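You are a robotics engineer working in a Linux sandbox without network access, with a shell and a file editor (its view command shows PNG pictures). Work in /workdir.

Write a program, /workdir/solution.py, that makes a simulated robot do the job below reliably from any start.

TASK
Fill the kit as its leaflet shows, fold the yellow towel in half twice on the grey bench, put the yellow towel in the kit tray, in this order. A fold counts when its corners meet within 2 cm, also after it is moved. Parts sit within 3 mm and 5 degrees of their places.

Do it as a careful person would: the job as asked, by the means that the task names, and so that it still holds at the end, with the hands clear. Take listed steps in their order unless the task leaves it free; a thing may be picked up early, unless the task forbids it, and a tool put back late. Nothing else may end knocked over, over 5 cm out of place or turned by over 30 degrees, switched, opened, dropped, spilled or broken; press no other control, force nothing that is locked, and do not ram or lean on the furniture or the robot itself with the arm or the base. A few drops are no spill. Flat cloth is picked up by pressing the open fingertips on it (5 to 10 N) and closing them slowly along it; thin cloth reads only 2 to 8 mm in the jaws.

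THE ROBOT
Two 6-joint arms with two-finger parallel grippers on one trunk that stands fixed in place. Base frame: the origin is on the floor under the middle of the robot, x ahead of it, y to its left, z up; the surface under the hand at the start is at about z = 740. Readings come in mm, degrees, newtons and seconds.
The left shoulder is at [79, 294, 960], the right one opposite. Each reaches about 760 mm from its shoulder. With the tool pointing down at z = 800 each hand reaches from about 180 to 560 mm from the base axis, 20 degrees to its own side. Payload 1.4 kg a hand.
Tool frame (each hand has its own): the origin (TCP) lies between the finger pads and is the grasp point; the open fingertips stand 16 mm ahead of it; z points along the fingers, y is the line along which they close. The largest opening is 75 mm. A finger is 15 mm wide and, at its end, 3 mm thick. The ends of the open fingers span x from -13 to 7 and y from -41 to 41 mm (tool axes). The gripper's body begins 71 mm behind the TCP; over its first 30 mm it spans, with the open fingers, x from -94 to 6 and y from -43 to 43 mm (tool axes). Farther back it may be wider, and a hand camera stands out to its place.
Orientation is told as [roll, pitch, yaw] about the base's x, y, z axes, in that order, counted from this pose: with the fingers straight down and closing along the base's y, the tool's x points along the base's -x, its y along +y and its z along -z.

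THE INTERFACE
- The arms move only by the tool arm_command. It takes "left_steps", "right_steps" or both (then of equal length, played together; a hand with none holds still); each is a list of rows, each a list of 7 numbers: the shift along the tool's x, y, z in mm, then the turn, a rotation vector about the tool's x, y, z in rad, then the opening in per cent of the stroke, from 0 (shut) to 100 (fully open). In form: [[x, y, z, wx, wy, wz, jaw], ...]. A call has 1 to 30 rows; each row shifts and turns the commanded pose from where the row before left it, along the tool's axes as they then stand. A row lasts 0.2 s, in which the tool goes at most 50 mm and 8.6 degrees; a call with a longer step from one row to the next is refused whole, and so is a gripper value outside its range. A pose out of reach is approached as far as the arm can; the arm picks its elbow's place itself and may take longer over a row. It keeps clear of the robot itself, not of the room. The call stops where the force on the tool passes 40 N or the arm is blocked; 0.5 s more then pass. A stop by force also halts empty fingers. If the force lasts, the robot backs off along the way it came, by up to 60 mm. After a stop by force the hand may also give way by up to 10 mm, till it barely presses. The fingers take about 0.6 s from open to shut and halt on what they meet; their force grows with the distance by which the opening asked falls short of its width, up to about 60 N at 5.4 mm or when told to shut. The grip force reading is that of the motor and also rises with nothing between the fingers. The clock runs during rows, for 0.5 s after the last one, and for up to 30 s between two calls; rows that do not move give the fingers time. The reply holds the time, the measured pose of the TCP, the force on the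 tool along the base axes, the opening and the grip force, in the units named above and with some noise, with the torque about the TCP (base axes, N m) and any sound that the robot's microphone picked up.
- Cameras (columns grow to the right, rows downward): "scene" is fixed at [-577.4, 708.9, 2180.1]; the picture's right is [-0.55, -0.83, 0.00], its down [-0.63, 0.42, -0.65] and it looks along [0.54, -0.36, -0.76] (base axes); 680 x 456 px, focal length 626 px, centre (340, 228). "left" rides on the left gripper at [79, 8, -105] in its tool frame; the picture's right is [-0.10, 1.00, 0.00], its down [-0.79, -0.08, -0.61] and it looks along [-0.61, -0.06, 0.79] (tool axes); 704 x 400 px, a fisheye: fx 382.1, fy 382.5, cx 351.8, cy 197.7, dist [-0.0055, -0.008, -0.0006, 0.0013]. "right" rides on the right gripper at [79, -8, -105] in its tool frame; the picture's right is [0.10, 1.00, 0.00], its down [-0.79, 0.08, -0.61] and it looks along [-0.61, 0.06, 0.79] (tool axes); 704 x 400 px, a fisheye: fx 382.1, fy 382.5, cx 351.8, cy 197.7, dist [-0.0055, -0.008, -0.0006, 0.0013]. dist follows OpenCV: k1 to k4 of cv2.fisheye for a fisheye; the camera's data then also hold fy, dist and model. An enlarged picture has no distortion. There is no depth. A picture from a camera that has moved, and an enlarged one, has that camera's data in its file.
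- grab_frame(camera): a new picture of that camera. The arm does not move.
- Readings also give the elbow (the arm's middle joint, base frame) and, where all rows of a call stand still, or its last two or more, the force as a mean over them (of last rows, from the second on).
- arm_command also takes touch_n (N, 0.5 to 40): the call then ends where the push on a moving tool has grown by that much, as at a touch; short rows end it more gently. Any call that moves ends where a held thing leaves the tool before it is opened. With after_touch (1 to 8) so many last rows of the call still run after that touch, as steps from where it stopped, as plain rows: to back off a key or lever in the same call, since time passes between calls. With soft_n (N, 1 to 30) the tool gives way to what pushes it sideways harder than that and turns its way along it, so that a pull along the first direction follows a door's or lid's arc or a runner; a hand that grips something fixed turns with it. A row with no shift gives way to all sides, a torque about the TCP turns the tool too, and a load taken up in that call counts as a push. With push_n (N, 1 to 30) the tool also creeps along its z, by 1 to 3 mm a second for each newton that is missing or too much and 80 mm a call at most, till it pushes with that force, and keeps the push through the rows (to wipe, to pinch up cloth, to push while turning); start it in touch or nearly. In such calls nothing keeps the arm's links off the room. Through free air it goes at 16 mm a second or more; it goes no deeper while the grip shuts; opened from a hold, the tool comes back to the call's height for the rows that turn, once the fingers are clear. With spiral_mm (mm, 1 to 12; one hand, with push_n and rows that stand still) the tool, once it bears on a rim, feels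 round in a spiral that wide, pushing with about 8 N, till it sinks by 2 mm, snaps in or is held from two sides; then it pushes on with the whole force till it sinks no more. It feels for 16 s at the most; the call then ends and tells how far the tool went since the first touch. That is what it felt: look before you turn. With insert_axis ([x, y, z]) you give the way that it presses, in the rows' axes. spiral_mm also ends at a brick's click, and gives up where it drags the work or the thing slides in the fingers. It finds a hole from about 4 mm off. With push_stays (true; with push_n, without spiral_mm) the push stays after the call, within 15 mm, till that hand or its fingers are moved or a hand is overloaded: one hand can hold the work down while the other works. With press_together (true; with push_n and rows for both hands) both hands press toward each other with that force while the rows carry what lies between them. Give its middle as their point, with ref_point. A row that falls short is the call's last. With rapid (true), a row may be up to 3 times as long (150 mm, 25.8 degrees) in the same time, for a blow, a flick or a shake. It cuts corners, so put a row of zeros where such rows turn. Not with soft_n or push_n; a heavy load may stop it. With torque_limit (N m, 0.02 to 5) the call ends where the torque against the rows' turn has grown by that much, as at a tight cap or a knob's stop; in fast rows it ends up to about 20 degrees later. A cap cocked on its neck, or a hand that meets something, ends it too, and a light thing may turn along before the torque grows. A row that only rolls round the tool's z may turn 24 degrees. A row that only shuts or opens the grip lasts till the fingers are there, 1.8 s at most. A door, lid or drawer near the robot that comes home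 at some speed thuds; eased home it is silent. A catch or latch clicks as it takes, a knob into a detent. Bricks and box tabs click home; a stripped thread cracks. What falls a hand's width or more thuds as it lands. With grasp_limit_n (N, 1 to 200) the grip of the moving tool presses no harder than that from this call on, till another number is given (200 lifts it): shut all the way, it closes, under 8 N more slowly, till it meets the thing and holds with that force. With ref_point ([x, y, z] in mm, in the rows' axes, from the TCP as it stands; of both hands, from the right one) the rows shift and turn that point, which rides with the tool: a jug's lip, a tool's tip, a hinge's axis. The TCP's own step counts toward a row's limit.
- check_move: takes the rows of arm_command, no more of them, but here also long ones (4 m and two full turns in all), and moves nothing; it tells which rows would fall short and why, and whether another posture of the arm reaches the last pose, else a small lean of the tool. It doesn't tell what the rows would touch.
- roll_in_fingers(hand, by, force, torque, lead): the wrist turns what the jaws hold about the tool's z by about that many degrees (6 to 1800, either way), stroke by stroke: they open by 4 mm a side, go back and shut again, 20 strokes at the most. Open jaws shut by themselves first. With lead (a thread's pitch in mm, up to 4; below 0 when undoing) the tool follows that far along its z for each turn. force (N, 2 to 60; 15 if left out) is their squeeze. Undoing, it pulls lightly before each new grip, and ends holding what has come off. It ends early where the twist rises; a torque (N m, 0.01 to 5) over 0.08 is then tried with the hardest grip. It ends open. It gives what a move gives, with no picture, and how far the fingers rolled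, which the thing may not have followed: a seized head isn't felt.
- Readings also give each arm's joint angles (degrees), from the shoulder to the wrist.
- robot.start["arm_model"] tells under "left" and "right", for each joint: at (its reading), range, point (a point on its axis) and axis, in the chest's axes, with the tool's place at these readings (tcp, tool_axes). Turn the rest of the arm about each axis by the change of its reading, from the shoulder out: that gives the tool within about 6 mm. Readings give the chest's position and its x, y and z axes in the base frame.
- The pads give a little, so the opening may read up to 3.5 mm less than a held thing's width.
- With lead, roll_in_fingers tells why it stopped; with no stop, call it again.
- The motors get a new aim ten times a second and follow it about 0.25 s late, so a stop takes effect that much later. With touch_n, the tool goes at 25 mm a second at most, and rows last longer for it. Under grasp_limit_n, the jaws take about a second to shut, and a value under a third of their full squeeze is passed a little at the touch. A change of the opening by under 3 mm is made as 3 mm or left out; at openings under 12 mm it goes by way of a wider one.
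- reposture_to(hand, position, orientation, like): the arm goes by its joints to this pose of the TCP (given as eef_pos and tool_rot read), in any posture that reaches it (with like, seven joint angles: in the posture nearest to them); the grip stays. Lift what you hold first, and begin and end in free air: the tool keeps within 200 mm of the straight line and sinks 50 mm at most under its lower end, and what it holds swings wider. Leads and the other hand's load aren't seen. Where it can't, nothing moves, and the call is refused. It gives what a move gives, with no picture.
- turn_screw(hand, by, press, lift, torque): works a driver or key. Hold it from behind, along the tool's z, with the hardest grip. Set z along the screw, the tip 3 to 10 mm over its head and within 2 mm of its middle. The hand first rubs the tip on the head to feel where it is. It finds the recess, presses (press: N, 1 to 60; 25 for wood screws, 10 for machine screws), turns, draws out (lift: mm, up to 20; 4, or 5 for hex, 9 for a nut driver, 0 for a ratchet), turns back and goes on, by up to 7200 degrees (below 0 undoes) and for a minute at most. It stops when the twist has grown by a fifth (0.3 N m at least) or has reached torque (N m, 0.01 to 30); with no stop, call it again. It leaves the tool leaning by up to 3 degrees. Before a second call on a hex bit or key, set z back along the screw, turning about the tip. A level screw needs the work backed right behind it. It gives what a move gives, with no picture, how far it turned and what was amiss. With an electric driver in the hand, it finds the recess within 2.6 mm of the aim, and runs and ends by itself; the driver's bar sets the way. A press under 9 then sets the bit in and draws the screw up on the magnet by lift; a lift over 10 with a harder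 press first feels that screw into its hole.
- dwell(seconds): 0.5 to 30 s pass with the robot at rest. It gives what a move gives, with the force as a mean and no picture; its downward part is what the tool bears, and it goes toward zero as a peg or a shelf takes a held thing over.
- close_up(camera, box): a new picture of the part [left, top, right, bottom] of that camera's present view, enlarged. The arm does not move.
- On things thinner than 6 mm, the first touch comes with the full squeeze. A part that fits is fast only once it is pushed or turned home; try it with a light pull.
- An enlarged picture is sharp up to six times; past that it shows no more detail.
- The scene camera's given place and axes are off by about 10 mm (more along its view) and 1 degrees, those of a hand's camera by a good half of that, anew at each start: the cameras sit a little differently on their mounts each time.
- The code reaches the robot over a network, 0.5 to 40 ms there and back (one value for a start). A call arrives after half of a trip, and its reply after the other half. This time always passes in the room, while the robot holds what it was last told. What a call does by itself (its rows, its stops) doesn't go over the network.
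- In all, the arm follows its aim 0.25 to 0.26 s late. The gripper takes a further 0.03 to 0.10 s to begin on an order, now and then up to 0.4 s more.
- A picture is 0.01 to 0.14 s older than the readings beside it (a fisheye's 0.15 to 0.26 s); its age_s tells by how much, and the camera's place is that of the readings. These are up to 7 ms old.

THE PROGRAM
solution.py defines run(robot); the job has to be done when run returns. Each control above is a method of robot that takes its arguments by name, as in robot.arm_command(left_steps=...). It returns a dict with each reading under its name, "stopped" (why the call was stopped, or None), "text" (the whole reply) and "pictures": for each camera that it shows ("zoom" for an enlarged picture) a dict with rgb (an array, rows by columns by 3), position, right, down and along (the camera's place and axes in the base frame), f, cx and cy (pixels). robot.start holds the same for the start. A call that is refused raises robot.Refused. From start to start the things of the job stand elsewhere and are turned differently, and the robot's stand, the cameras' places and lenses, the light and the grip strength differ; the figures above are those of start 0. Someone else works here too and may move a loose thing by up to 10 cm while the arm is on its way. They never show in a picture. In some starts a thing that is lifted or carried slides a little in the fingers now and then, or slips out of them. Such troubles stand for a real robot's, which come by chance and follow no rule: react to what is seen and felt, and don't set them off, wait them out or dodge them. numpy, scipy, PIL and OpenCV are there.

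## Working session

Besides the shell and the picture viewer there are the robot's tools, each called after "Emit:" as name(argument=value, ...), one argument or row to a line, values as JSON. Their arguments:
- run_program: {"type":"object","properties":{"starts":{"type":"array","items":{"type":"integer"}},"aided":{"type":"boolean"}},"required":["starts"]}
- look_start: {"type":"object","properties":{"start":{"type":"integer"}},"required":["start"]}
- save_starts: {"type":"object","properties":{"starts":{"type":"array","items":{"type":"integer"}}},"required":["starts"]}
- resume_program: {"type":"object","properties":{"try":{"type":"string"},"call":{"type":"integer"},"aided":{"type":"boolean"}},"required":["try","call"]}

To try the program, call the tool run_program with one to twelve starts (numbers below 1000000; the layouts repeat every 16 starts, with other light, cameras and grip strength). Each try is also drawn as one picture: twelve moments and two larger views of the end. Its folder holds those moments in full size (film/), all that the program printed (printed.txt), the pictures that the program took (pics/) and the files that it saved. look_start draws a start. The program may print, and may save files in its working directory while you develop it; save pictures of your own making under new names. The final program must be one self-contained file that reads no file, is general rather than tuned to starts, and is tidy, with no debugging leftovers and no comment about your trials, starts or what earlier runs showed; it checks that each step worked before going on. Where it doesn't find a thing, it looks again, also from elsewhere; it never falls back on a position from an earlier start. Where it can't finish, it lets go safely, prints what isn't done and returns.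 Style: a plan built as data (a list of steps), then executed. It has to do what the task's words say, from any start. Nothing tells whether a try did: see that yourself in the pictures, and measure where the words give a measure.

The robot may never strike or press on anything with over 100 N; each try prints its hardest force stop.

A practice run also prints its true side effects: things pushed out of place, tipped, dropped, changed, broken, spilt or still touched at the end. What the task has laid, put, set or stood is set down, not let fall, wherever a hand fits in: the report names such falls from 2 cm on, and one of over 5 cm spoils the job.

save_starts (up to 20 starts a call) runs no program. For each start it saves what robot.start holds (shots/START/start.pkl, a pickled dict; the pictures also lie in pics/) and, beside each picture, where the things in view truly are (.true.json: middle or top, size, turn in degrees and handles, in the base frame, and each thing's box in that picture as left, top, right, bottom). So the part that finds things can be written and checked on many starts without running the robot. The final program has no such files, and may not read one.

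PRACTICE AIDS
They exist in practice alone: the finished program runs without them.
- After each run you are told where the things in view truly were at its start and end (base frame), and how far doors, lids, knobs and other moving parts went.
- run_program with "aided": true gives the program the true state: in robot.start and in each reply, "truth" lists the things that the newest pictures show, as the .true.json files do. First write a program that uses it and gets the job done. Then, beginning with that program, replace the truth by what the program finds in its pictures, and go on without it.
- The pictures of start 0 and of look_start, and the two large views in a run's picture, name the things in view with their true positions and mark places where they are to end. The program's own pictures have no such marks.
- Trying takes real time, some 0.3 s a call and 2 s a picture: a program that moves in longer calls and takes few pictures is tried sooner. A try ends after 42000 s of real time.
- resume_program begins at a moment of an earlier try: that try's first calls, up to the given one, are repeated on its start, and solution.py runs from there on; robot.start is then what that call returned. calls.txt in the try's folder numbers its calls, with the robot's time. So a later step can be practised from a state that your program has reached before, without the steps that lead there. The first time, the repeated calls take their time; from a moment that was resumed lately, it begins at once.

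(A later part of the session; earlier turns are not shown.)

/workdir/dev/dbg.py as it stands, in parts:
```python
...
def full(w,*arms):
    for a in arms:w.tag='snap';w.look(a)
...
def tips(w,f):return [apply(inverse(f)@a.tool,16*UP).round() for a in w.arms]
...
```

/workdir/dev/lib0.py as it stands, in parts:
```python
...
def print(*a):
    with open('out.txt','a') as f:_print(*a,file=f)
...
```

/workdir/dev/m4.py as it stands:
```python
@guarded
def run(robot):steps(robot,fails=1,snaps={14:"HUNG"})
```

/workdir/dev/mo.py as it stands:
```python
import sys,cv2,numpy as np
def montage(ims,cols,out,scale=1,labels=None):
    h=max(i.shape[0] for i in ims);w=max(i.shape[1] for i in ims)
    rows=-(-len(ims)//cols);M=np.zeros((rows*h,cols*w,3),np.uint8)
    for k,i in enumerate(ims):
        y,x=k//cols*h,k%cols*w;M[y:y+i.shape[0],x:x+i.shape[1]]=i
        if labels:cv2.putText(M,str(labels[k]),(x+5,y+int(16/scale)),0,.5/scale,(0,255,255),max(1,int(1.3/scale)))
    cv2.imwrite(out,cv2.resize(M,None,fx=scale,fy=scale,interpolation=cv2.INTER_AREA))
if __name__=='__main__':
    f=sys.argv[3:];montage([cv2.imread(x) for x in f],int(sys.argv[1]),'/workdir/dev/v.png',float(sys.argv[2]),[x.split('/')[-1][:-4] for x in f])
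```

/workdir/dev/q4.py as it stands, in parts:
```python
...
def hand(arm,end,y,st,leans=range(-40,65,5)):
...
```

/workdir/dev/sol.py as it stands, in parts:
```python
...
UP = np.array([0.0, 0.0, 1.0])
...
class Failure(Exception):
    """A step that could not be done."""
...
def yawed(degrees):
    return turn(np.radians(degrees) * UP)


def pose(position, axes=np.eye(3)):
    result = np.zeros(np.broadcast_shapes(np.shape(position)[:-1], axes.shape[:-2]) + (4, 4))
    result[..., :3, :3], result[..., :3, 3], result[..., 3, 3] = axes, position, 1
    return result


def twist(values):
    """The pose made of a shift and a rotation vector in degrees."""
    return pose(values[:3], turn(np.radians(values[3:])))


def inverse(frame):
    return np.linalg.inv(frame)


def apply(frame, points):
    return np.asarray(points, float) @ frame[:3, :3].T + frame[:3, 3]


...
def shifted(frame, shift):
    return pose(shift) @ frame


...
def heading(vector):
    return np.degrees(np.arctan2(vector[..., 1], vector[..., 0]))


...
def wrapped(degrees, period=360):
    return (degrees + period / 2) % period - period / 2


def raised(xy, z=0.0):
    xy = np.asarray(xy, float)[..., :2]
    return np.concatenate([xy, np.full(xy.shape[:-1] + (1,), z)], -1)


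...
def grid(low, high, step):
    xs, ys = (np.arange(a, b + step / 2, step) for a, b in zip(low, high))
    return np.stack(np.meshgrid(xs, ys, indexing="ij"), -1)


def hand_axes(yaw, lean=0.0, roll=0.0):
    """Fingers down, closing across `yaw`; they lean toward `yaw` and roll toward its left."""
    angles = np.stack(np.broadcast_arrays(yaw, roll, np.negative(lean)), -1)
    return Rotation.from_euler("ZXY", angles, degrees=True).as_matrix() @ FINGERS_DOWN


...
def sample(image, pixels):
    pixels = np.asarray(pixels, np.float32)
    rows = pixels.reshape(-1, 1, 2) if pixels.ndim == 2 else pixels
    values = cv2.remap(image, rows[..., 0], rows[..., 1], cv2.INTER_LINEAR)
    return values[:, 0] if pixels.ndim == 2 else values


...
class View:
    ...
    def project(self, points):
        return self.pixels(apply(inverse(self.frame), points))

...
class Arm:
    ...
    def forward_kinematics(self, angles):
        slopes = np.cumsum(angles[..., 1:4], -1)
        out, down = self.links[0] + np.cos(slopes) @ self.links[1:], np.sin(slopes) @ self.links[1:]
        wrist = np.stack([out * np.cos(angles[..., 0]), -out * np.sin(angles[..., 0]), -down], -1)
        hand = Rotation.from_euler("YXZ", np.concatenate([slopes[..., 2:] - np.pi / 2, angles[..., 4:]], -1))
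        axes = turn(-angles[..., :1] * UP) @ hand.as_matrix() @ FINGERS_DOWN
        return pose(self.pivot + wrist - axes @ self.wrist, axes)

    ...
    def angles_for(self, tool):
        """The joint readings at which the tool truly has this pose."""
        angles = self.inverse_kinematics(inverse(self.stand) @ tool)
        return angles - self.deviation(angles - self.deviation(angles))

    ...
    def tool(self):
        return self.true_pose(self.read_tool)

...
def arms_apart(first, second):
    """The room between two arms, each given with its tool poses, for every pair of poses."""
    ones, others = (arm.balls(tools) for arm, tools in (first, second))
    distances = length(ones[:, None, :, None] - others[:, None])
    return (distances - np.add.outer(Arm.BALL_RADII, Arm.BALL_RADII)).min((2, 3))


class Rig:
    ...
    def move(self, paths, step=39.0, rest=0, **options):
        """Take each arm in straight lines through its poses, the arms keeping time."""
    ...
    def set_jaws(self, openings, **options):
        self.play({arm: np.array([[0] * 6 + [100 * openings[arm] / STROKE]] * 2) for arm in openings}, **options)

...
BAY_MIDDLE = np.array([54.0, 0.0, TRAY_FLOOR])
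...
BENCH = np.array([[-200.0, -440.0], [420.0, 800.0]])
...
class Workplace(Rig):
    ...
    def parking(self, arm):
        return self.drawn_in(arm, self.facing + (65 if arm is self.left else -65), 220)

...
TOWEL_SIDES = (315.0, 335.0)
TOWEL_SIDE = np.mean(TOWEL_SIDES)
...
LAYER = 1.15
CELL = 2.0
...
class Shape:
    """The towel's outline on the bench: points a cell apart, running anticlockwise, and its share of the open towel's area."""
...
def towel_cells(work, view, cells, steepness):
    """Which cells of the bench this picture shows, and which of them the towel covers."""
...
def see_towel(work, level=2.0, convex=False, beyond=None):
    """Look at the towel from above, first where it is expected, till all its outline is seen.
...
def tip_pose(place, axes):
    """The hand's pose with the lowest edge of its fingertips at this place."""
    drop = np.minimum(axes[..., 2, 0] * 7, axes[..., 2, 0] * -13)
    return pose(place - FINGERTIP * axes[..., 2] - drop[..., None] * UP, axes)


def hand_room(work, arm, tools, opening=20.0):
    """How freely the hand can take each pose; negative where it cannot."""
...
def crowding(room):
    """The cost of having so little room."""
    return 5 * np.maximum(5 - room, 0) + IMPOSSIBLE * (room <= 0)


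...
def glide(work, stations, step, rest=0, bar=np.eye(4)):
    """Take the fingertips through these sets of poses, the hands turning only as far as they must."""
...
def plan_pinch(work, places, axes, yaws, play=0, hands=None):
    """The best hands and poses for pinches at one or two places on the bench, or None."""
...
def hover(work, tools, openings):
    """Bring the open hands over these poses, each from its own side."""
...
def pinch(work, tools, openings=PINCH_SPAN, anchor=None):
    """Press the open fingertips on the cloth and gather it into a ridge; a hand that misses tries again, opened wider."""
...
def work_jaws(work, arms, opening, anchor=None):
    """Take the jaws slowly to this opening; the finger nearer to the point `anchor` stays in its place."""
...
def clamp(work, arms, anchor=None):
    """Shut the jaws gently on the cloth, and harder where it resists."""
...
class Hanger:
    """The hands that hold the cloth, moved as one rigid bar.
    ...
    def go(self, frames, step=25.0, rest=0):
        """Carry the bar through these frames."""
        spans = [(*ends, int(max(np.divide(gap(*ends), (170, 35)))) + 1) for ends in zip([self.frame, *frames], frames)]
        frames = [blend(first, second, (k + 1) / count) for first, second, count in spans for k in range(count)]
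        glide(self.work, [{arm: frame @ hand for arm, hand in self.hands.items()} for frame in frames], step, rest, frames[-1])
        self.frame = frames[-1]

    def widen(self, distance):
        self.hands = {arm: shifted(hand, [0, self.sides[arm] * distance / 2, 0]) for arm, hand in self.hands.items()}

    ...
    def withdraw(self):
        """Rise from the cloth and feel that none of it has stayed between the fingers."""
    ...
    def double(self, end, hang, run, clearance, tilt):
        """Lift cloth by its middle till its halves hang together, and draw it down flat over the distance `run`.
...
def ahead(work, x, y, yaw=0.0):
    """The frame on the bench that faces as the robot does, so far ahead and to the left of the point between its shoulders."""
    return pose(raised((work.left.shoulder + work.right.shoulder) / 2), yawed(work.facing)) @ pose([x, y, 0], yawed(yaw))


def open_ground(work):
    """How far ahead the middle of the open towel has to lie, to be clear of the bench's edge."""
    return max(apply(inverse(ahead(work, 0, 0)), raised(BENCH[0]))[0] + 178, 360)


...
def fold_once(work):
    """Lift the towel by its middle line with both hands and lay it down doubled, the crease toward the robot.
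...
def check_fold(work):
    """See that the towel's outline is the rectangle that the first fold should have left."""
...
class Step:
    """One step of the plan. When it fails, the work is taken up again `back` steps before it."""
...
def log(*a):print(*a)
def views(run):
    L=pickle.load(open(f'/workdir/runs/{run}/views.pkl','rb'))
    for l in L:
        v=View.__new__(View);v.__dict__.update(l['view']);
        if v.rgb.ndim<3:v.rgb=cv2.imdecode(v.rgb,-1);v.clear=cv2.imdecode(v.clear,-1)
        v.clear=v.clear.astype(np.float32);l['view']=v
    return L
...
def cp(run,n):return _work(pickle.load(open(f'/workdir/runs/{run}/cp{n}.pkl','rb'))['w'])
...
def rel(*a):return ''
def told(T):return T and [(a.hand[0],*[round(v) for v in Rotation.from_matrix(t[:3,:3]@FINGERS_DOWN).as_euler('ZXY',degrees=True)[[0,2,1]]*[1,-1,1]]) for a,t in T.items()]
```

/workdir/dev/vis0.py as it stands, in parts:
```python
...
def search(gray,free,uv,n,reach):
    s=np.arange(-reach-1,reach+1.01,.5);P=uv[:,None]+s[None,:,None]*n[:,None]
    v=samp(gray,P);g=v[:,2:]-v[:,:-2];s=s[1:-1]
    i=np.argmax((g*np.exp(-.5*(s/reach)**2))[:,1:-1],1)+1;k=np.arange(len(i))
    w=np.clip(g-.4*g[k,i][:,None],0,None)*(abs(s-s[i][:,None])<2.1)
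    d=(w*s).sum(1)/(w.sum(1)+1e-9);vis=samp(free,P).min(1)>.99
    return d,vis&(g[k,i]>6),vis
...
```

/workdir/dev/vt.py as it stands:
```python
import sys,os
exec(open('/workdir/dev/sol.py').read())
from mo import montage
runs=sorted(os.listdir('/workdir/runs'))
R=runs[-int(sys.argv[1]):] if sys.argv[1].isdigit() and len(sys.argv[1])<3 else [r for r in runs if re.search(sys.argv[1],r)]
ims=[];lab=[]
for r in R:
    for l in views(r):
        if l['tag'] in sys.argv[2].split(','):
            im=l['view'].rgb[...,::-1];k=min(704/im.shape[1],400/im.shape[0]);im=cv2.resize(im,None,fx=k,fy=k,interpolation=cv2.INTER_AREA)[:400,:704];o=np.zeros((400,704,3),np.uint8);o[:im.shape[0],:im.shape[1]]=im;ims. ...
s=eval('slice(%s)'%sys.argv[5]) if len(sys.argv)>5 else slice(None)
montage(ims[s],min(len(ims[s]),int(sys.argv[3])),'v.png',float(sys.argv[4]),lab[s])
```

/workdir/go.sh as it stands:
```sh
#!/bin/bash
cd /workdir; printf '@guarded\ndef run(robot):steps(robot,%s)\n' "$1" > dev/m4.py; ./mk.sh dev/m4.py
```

View /workdir/runs/154_start3/film.png

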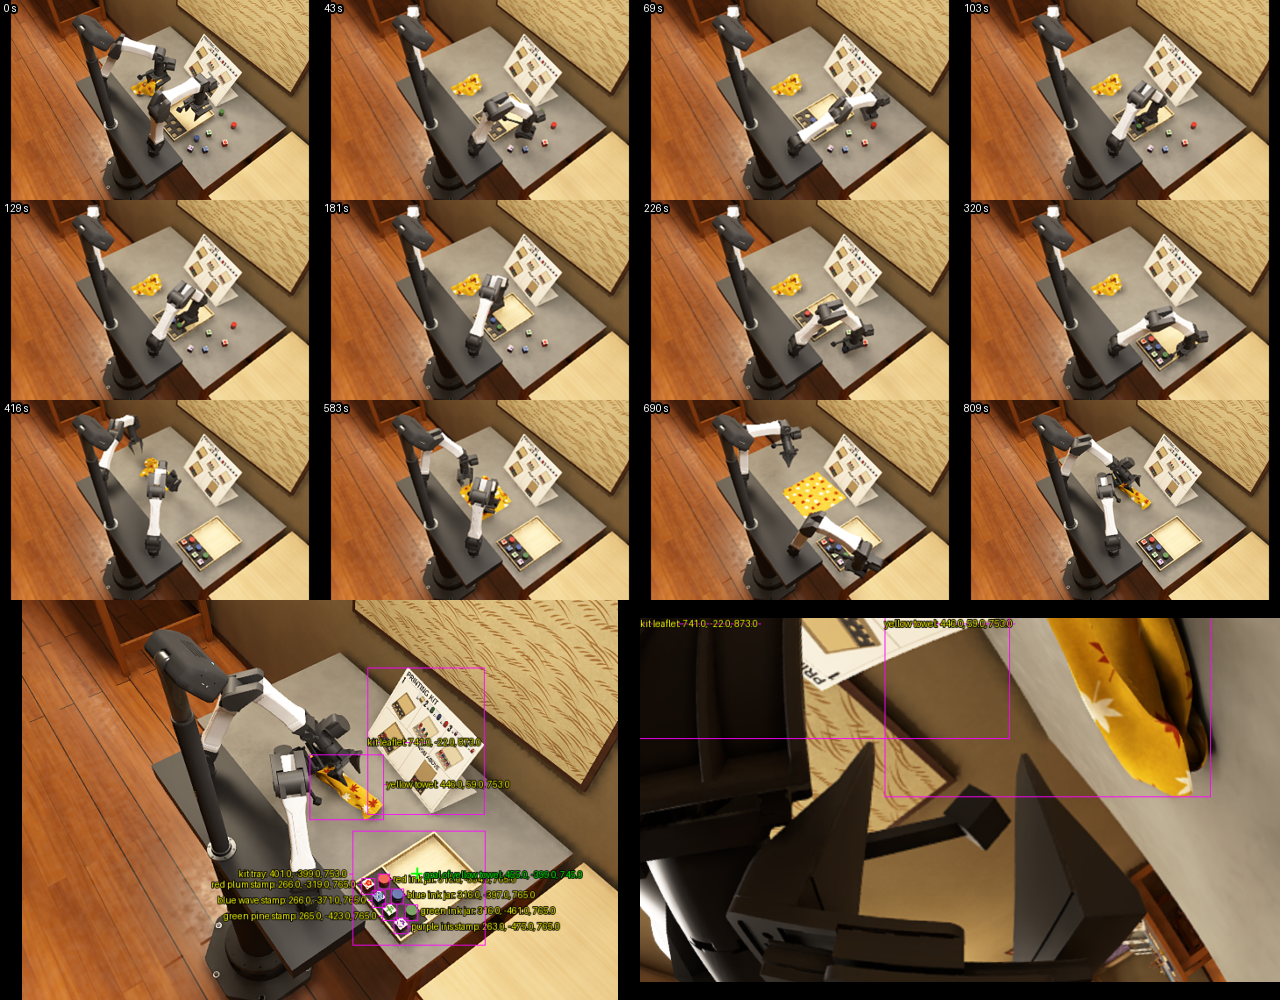

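```bash
cd /workdir && cp -r src src_c22 && grep -h "hand n" -r runs/15[0-4]*/printed.txt runs/154_start3/*.txt | head -2 | cut -c1-200; ./ed <<'EOF'
F('i').sub('def fold_once(work):','def check_fold(work):','''def fold_once(work):
    """Lift the towel by its middle line with both hands and lay it down doubled, the crease toward the robot."""
    frame, size, _ = work.towel.rectangle()
    width, depth = TOWEL_SIDES if size[1] < TOWEL_SIDE - 2 else TOWEL_SIDES[::-1]
    places, axis = [], heading(frame[:3, 0])
    for y in (36 - width / 2, width / 2 - 36):
        held, trailed = work.towel.extent(frame, y)
        # What is missing of the length lies mostly in pleats where the towel was held.
        places.append(apply(frame, [(held + trailed) / 2 - (depth - trailed + held) / 4, y, 0]))
    tools = plan_pinch(work, places, [axis] * 2, [(axis - 90, axis + 90)] * 2, 10)
    if tools is None:
        raise Failure("the open towel cannot be reached")
    pinch(work, tools, 50)
    log('F1', told(tools), tips(work, frame), rel(frame))
    work.towel_size = np.array([depth / 2, width])
    hanger = Hanger(work, work.arms, work.facing)
    hanger.widen(8)
    end = ahead(work, open_ground(work) / 2 + 105, 10)
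    hanger.double(end, depth / 2 - 20, 225, 12, 40)
    work.set_jaws({arm: 18 for arm in work.arms})
    hanger.go([end @ twist([-35, 0, 35, 0, -40, 0])], 12)
    hanger.withdraw()


def raise_ridge(work):
    """Pinch the doubled towel at the middle of its crease and draw that back, which raises a ridge through both layers.

    A pinch anywhere else would catch only the upper layer.
    """
    arm, (frame, (width, _), _) = work.right, work.towel.rectangle()
    bite, *stations = ({arm: frame @ tip_pose([x - width / 2, 0, z], hand_axes(0, 15))} for x, z in ((16, 0), (16, 36), (-24, 36)))
    log('F2', told(bite), rel(frame))
    pinch(work, bite, 56)
    glide(work, stations, 9, 1)
    work_jaws(work, [arm], 40)
    log('ridge', tips(work, frame)[1], rel(frame))
    full(work, arm)
    work.move({arm: [shifted(arm.aim, 60 * UP)]}, step=15)
    see_towel(work, 3.0)
    if work.towel.rectangle()[1][1] > work.towel_size[1] - 45:
        raise Failure("no ridge has risen")


def way_in(work, distance, z):
    """Where the right hand holds the folded towel at this distance from its place in the bay."""
    return work.tray @ pose(BAY_MIDDLE + [8, distance - 48, z], yawed(90))


def fold_again(work):
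    """Lift the doubled towel by its ridge and lay it down doubled again, the new crease toward the tray."""
    arm, (frame, size, _), (width, depth) = work.right, work.towel.rectangle(), work.towel_size
    end, leans = way_in(work, 228, 3), np.arange(0, 41, 4)
    start = end @ pose([205, 0, 140], yawed(-90))
    grips = tip_pose([8, 0, 12], hand_axes(0, leans))
    room = np.min([hand_room(work, arm, place @ grips) for place in (frame, start)], 0)
    grip = frame @ grips[np.argmax(np.minimum(room, 3) - 0.01 * leans)]
    hover(work, {arm: grip}, 62)
    work.move({arm: [grip]}, 9, 1)
    full(work, arm)
    clamp(work, [arm])
    log('grip', told({arm: grip}), tips(work, frame)[1], rel(frame))
    full(work, arm)
    if arm.width < 3.4 * LAYER:
        raise Failure("the fingers did not catch both layers")
    work.towel_size = np.array([depth / 2, width])
    Hanger(work, [arm], heading(frame[:3, 1])).double(end, size[1] / 2 + 6, 205, 14, 44)
    work_jaws(work, [arm], 20, arm.tool[:3, 3] - 100 * UP)
    full(work, arm)


''')
F('i').rep('''        yaw = work.facing + wrapped(inward - work.facing, 180)
        tools = plan_pinch(work, ends, [inward - 35, inward + 35], [yaw, yaw], 30)
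''','''        slant = wrapped(inward - work.facing, 180)
        tools = abs(slant) < 70 and plan_pinch(work, ends, [inward - 35, inward + 35], [work.facing + slant] * 2, 30)
''').rep('''raised(BENCH[0]))[0] + 178, 360)''','''raised(BENCH[0]))[0] * 0.75 + 240, 360)''')
F('g').rep('''    def rectangle(self):''','''    def extent(self, frame, y):
        """Where the outline crosses the line that runs along the frame's x at this y."""
        points = apply(inverse(frame), raised(self.points))
        xs = points[abs(points[:, 1] - y) < 22, 0]
        return np.percentile(xs[xs < xs.mean()], 35), np.percentile(xs[xs > xs.mean()], 65)

    def rectangle(self):''')
F('j').rep('''    Step("fold the towel again", fold_again, back=1, tries=5),
    Step("turn the folded towel toward the tray", turn_stack, back=5, tries=5),
''','''    Step("raise a ridge across the doubled towel", raise_ridge, back=1, tries=5),
    Step("fold the towel again", fold_again, back=5, tries=5),
''')
EOF
./go.sh 'fails=1,last=20,snaps={15:"hung laid"}'
```

```text
360: REACH ['right hand n: row 3 row 3: the arm would meet the other arm; short by 4.0 mm and 2.0 degrees'] [[42., -57., 28., 75., -24., -40.], [-62., -50., 31., 50., -31., 22.]] [[-44.7]]
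366: REACH ['right hand n: row 2 row 2: the arm would meet the other arm; short by 6.0 mm and 1.0 degrees'] [[35., -67., 104., 3., -23., -43.], [57., -72., 78., 80., -3., 4.]] [[406.9]]
```

Emit:
resume_program(
  try="149_start12",
  call=292,
  aided=true,
)

```text
start 12: the program ran to its end; ended at 772 s after 62 calls; force stops 0; side effects: none; picture: runs/157_start12/film.png
truly, at the start (base frame, mm): red plum stamp middle [544.0, -384.0, 760.0], turned -145.0 degrees; blue wave stamp middle [236.0, -366.0, 760.0], turned -152.0 degrees; green pine stamp middle [437.0, -390.0, 760.0], turned 10.0 degrees; purple iris stamp middle [486.0, -334.0, 760.0], turned -20.0 degrees; red ink jar middle [313.0, -261.0, 760.0], turned 162.0 degrees; blue ink jar middle [334.0, -370.0, 760.0], turned -70.0 degrees; green ink jar middle [480.0, -277.0, 760.0], turned 2.0 degrees; yellow towel middle [368.0, 324.0, 759.0], its own corners [[394.0, 341.0, 741.0], [380.0, 239.0, 746.0], [397.0, 271.0, 793.0], [275.0, 432.0, 741.0]], 26% lying open; grey bench top [535.0, 80.0, 740.0], turned 90.0 degrees; kit tray top [449.0, -105.0, 745.0], turned 90.0 degrees; kit tray middle [395.0, -105.0, 753.0], turned -90.0 degrees
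truly, at the end (base frame, mm): red plum stamp middle [266.0, -319.0, 765.0], turned -91.0 degrees; blue wave stamp middle [265.0, -371.0, 765.0], turned -91.0 degrees; green pine stamp middle [264.0, -423.0, 765.0], turned -91.0 degrees; purple iris stamp middle [263.0, -477.0, 765.0], turned -91.0 degrees; red ink jar middle [317.0, -334.0, 765.0], turned 146.0 degrees; blue ink jar middle [315.0, -399.0, 765.0], turned -146.0 degrees; green ink jar middle [314.0, -464.0, 765.0], turned -105.0 degrees; yellow towel middle [457.0, -384.0, 749.0], its own corners [[535.0, -318.0, 746.0], [529.0, -304.0, 747.0], [536.0, -306.0, 748.0], [537.0, -312.0, 751.0]], 27% lying open; grey bench top [535.0, 80.0, 740.0], turned 90.0 degrees; kit tray top [455.0, -400.0, 745.0], turned 89.0 degrees; kit leaflet middle [728.0, -167.0, 873.0], turned -96.0 degrees; kit tray middle [401.0, -399.0, 753.0], turned -91.0 degrees
```

```bash
cd /workdir; cat runs/157*/out.txt | cut -c1-200; cd dev; python3 vt.py '^157' snap,close,slant 4 0.7
```

```text
292: F2 ['r', -33, 15, 0] [[75,-160,3],[74,-164,1],[73,171,1],[75,168,3]]
300: pinch 'r', 5.3
302: ridge [-102. 1. 38.] [[48,-127,3],[47,-132,1],[45,135,1],[47,132,3]]
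308: shape 0.42 [-39. 111.] -34 [159. 281.] 13 [4, 10, 6, 3] [[-38,-40,3],[-41,-43,1],[102,182,1],[102,178,3]]
309: CP next 15 raise_ridge t 667.6 74
316: pinch 'r', 4.4
316: grip ['r', -34, 16, 0] [8. -1. 10.] [[82,-123,3],[82,-127,1],[76,133,1],[78,129,3]]
318: lifted ['r', -34, 16, 0] [[376., 458., 203.], [1., -1., 180.]] [[-4,-69,50],[0,-66,40],[1,-69,37],[11,-70,45]]
320: bar [[581., 281., 203.], [1., -1., 163.]] [[-8,-70,32],[-5,-67,23],[-4,-69,20],[2,-71,28]]
320: hung 0.0/35.1N z203 4.4/8.6N z163 [140,81,32] [[-3,3,-9],[-1,4,-12],[1,10,-4]] SPREAD 13
322: laid 0.0/34.9N z203 4.2/7.9N z15 [142,9,2] [[-9,20,-1],[-2,20,1],[-1,12,3]] SPREAD 22
326: CP next 16 fold_again t 704.7 157
329: shape 0.13 [62. -14.] 90 [90. 156.] 6 [2, 2, 9, 1] [142,9,2] [[-9,21,-1],[-2,20,1],[-1,13,3]] SPREAD 23
333: CP next 17 check_stack t 718.9 219
336: pinch 'r', 4.2
339: out 0.0/35.1N z204 20.2/0.0N z85 [140,-213,6] [[-6,14,1],[1,12,2],[2,6,5]] SPREAD 15
340: CP next 18 stow_towel t 742.5 317
342: shape 0.26 [59. -284.] 87 [175. 158.] 9 [2, 5, 14, 7] [140,-213,6] [[-6,14,1],[1,12,2],[2,6,5]] SPREAD 15
348: CP next 19 pat_towel t 763.0 340
350: shape 0.26 [59. -282.] 86 [173. 158.] 7 [4, 4, 10, 5] [140,-213,6] [[-6,14,1],[1,12,2],[2,6,5]] SPREAD 15
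354: CP next 20 check_tray t 772.4 349
354: real time 349
```

View /workdir/dev/v.png

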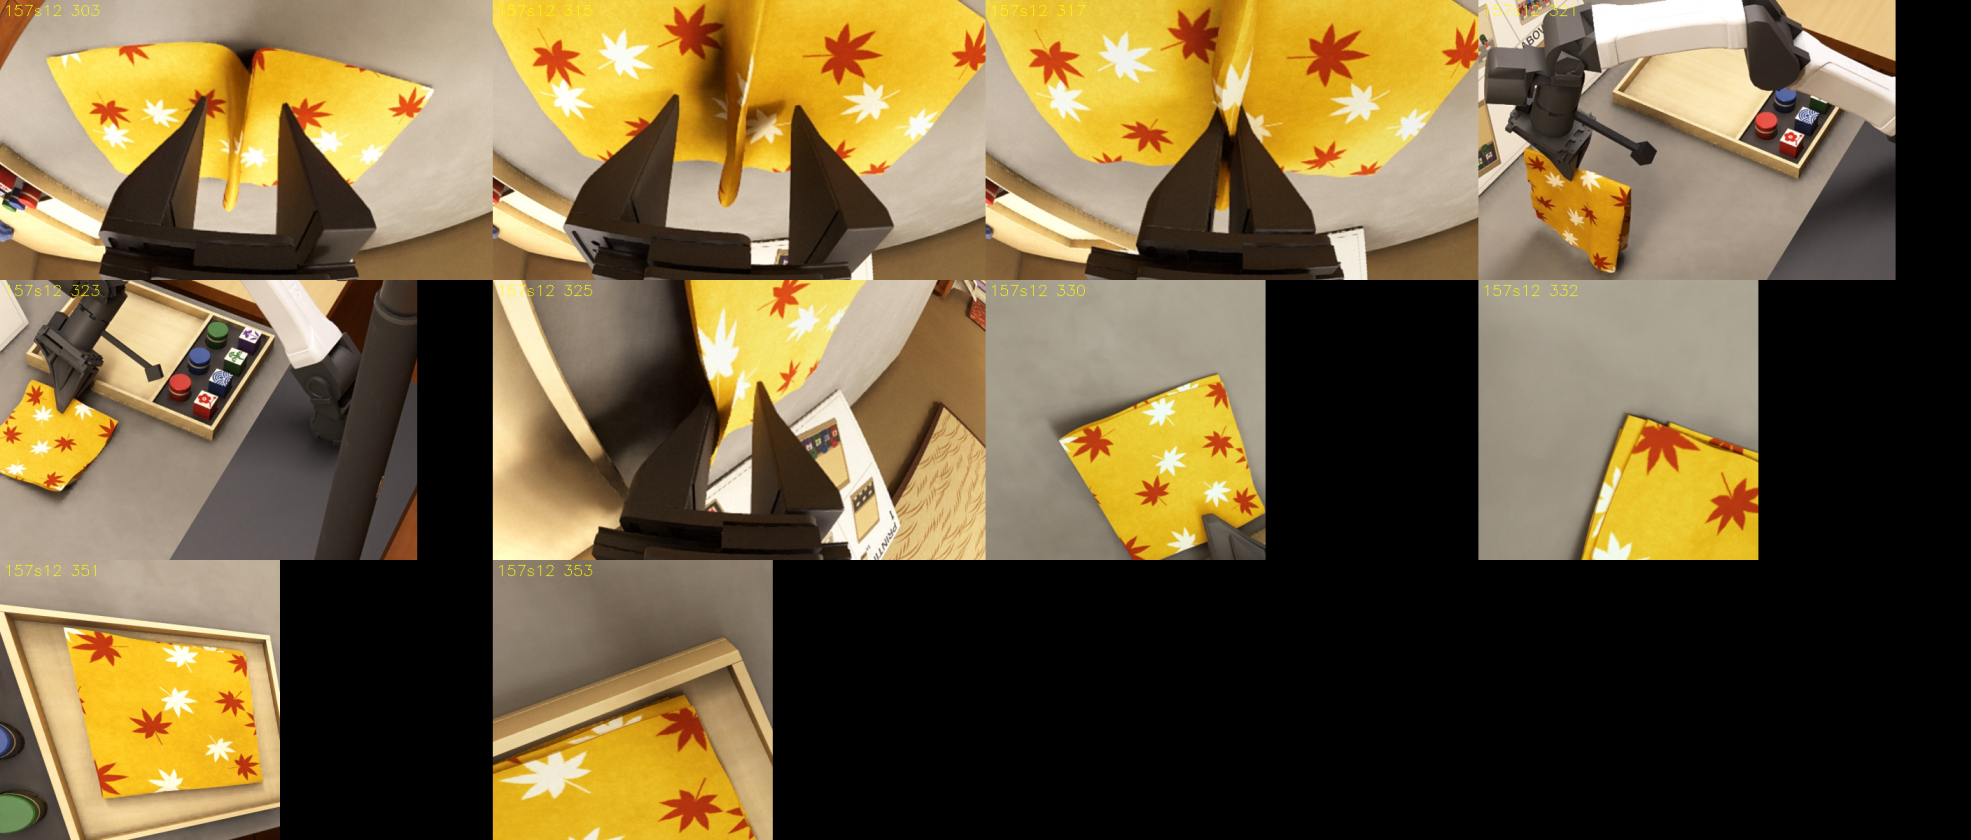

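```bash
cd /workdir && ./ed <<'EOF'
F('a').rep('''f"{arm.hand} hand out of reach" in reply["text"]''','''re.search(f"{arm.hand} hand.*out of reach", reply["text"])''')
F('g').rep('''    on_bench = seen & (sample(view.clear, pixels) > 0.99)
''','''    off_tray, off_bench = sample(view.clear, pixels) > 0.99, cells[..., 0] < BENCH[0, 0] + 4
    on_bench = seen & off_tray & ~off_bench
''').sub('''    # The tray's wood''','''def see_towel''','''    # The tray's wood is yellowish too, but pale where it is lit; the floor is as red as the towel's print.
    yellowness = np.maximum(green - blue, (red - green) * ~off_bench) * seen
    cloth = dyed | white | (~on_bench & (yellowness > 0.62 * np.median(np.r_[yellowness[yellowness > 0.5], [0.8] * 500])))
    mended = cv2.morphologyEx(np.uint8(cloth), cv2.MORPH_CLOSE, cv2.getStructuringElement(cv2.MORPH_ELLIPSE, (31, 15)), borderValue=0)
    return seen, cloth | (seen & off_bench & (mended > 0))


''').rep('''grid(*BENCH + [[4], [-4]], CELL), level)''','''grid(*BENCH + [[-64, 4], [-4, -4]], CELL), level)''').rep(''', convex, ignored | (cells[..., 0] < BENCH[0, 0] + 12))''',''', convex, ignored)''')
F('j').rep('''def clear_hands(work):''','''def part_arms(work):
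    """Take the arms apart in small steps, each the way that gains most room."""
    shifts = 30 * np.array(list(itertools.product((-1, 0, 1), (-1, 0, 1), (0, 1))))
    for arm, other in [work.arms, work.arms[::-1]] * 5:
        tools = shifted(arm.tool, shifts)
        room = arms_apart((arm, tools), (other, other.tool[None]))[:, 0]
        if room.min() > 20:
            return
        work.move({arm: [tools[np.argmax(room - crowding(hand_room(work, arm, tools)))]]}, step=15)


def clear_hands(work):''').rep('''                   for arm in low}, step=12)
''','''                   for arm in low}, step=12)
    part_arms(work)
''')
EOF
./go.sh 'fails=2'; cd dev; cat > w2.py <<'EOF'
import sys
exec(open('sol.py').read())
from mo import montage
ims=[];lab=[]
for r,n in(('154_start6',267),('154_start11',None),('154_start13',448),('154_start13',383),('154_start7',325),('149_start4',None),('154_start15',None),('154_start7',393)):
    K=[(int(l.split(':')[0]),int(l.split()[3])) for l in open(f'../runs/{r}/out.txt') if 'CP next' in l]
    if n is None:n=([a for a,k in K if k==12] or [K[-2][0]])[-1]-1
    c=min(a for a,k in K if a>n);w=cp(r,c);l=[v for v in views(r) if v['tag']=='towel' and v['n']<=n][-1]
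    cells=raised(grid(*BENCH + [[-64, 4], [-4, -4]], CELL), 2.)
    seen,cl=towel_cells(w,l['view'],cells,.55)
    m=ndimage.binary_fill_holes(ndimage.binary_closing(cl,iterations=2));lb,_=ndimage.label(ndimage.binary_opening(m,iterations=2));m=lb==np.argmax(np.bincount(lb.ravel())[1:])+1
    s=Shape(m,cells[0,0,:2],w.towel_trailing,False,m&False);f,size,st=s.rectangle()
    im=sample(l['view'].rgb,l['view'].project(cells))[...,::-1].copy();im[~seen]//=3;im=cv2.resize(im,None,fx=2,fy=2)
    px=lambda p:np.int32((np.asarray(p)[...,:2]-cells[0,0,:2])[...,::-1]+.5)
    cv2.polylines(im,[px(s.points)],True,(255,0,0),1);C=apply(l['T0'],l['truth']['yellow towel']['own_corners'])
    for p in C:cv2.circle(im,tuple(px(p).tolist()),3,(0,255,0),1)
    y=int(px(f[:2,3])[0]);ims.append(im[:500,y-240:y+240]);lab.append(r+' %d'%n)
    print(r,n,size,round(st),[np.round(s.extent(f,y)) for y in(-125,125)],apply(inverse(f),C).round().astype(int).tolist())
montage(ims,4,'v.png',1,lab)
EOF
python3 w2.py
```

```text
154_start6 267 [138.2 313.7] 46 [array([-18.,  70.]), array([-71.,  69.])] [[-264, -160, 1], [-261, 156, 3], [71, 159, 1], [71, -156, 1]]
154_start11 371 [328.5 312.2] 57 [array([-166.,  169.]), array([-90., 163.])] [[-163, -158, 10], [-163, 157, 1], [163, 154, 1], [168, -158, 1]]<string>:1630: RuntimeWarning: Mean of empty slice.
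numpy/_core/_methods.py:144: RuntimeWarning: invalid value encountered in scalar divide
  ret = ret.dtype.type(ret / rcount)
Traceback (most recent call last):
  File "/workdir/dev/w2.py", line 18, in <module>
    print(r,n,size,round(st),[np.round(s.extent(f,y)) for y in(-125,125)],apply(inverse(f),C).round().astype(int).tolist())
                                       ~~~~~~~~^^^^^
  File "<string>", line 1630, in extent
IndexError: index -1 is out of bounds for axis 0 with size 0
```

View /workdir/dev/v.png

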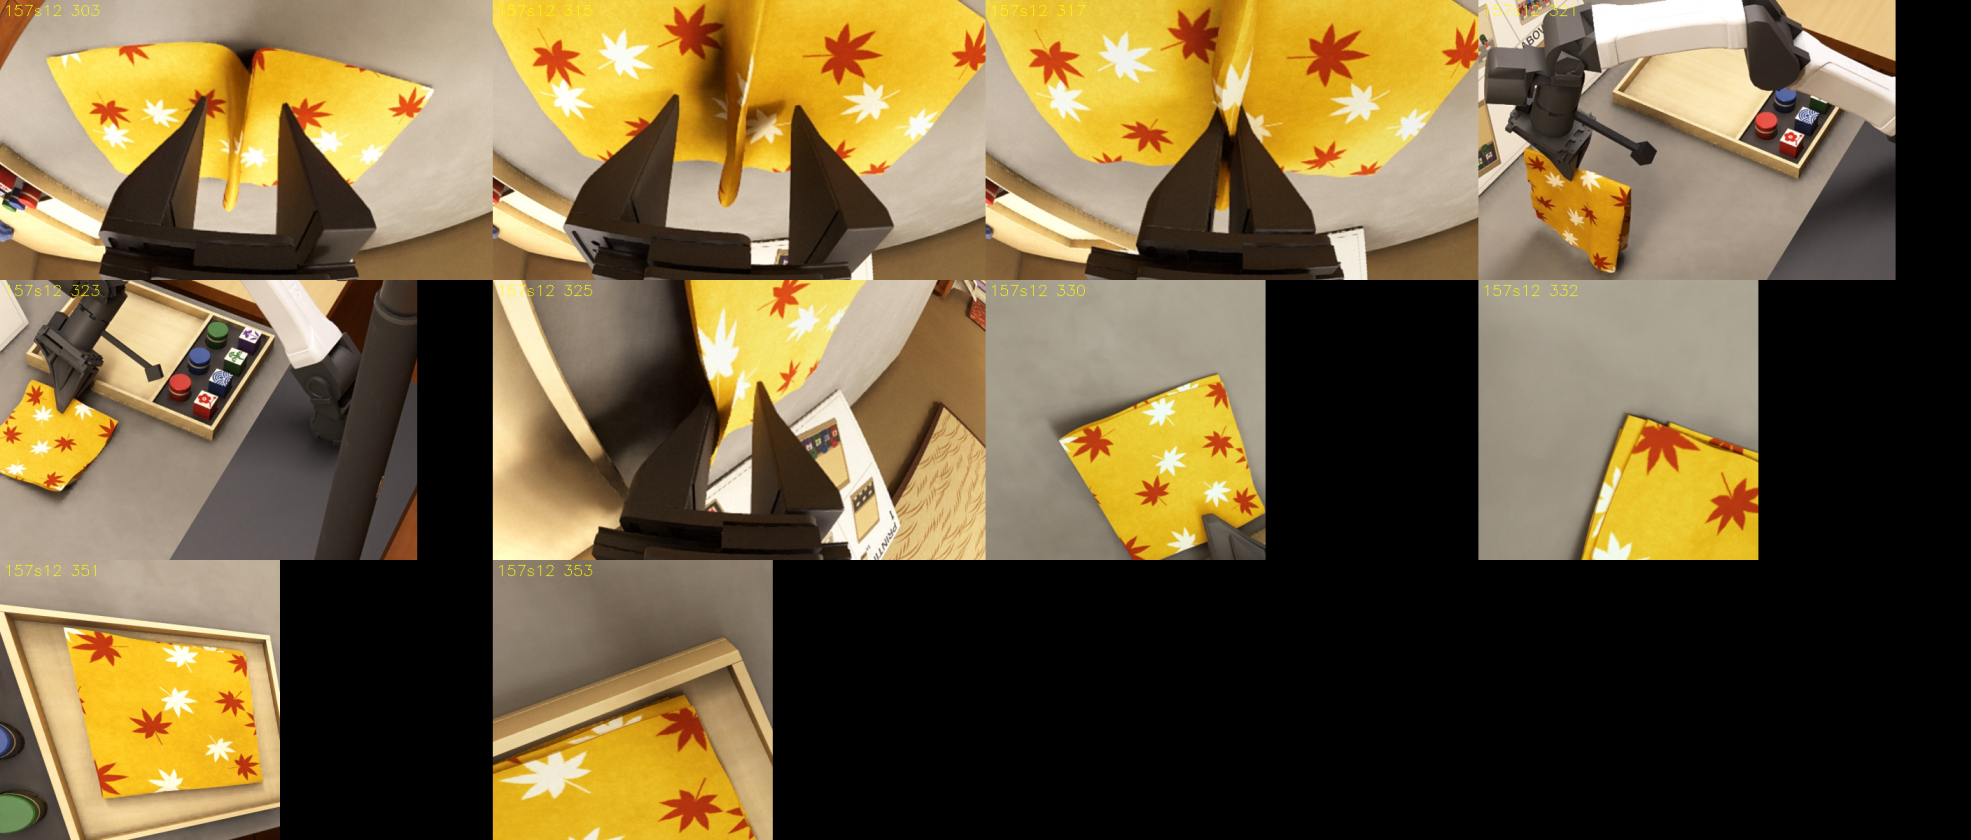

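```bash
cd /workdir/dev; python3 - <<'EOF'
s=open('w2.py').read()
s=s.replace("l=[v for v in views(r) if v['tag']=='towel' and v['n']<=n][-1]","V=[v for v in views(r) if v['tag']=='towel' and v['n']<=n];V=V[max(i for i,v in enumerate(V[:-1]) if 'shape' in v)+1:];l=V[-1]")
s=s.replace("    seen,cl=towel_cells(w,l['view'],cells,.55)\n","""    vt=0;im=np.zeros(cells.shape,np.uint8)
    for v in V[::-1]:
        for a in w.arms:a.read_tool=a.forward_kinematics(a.angles_for(v['tool'] if a.hand==v['hand'] else w.parking(a)))
        seen,cl=towel_cells(w,v['view'],cells,.55);vt=vt+2*cl-seen;im[seen]=sample(v['view'].rgb,v['view'].project(cells))[...,::-1][seen]
    cl=vt>0
""").replace("im=sample(l['view'].rgb,l['view'].project(cells))[...,::-1].copy();im[~seen]//=3;","")
open('w2.py','w').write(s)
EOF
python3 w2.py
```

```text
154_start6 267 [331.7 314.4] 5 [array([-168.,  168.]), array([-164.,  166.])] [[-166, -159, 1], [-166, 157, 3], [166, 162, 1], [169, -153, 1]]
154_start11 371 [328.3 313.1] 6 [array([-165.,  169.]), array([-165.,  163.])] [[-163, -159, 10], [-163, 156, 1], [163, 154, 1], [168, -158, 1]]
154_start13 448 [322.7 310.9] 8 [array([-161.,  168.]), array([-156.,  159.])] [[160, 156, 3], [170, -158, 5], [-160, -159, 2], [-155, 152, 9]]
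154_start13 383 [327.2 311.2] 13 [array([-157.,  160.]), array([-165.,  167.])] [[-140, -156, 1], [-164, 155, 8], [168, 158, 2], [158, -154, 10]]
154_start7 325 [309.9 331.5] 6 [array([-155.,  156.]), array([-157.,  155.])] [[156, -168, 10], [-155, -168, 5], [-157, 164, -3], [157, 162, 1]]
149_start4 371 [326.2 312.3] 6 [array([-163.,  161.]), array([-165.,  169.])] [[166, 159, 1], [160, -158, 7], [-168, -157, 1], [-165, 158, 1]]
154_start15 462 [263.1 331.2] 17 [array([-146.,  140.]), array([-132.,  128.])] [[-72, 157, 1], [132, 166, 3], [141, -166, 1], [-129, -168, 7]]
154_start7 393 [313.4 330.3] 5 [array([-157.,  159.]), array([-158.,  155.])] [[-158, 172, 3], [156, 168, 5], [158, -166, 1], [-158, -161, 1]]
```

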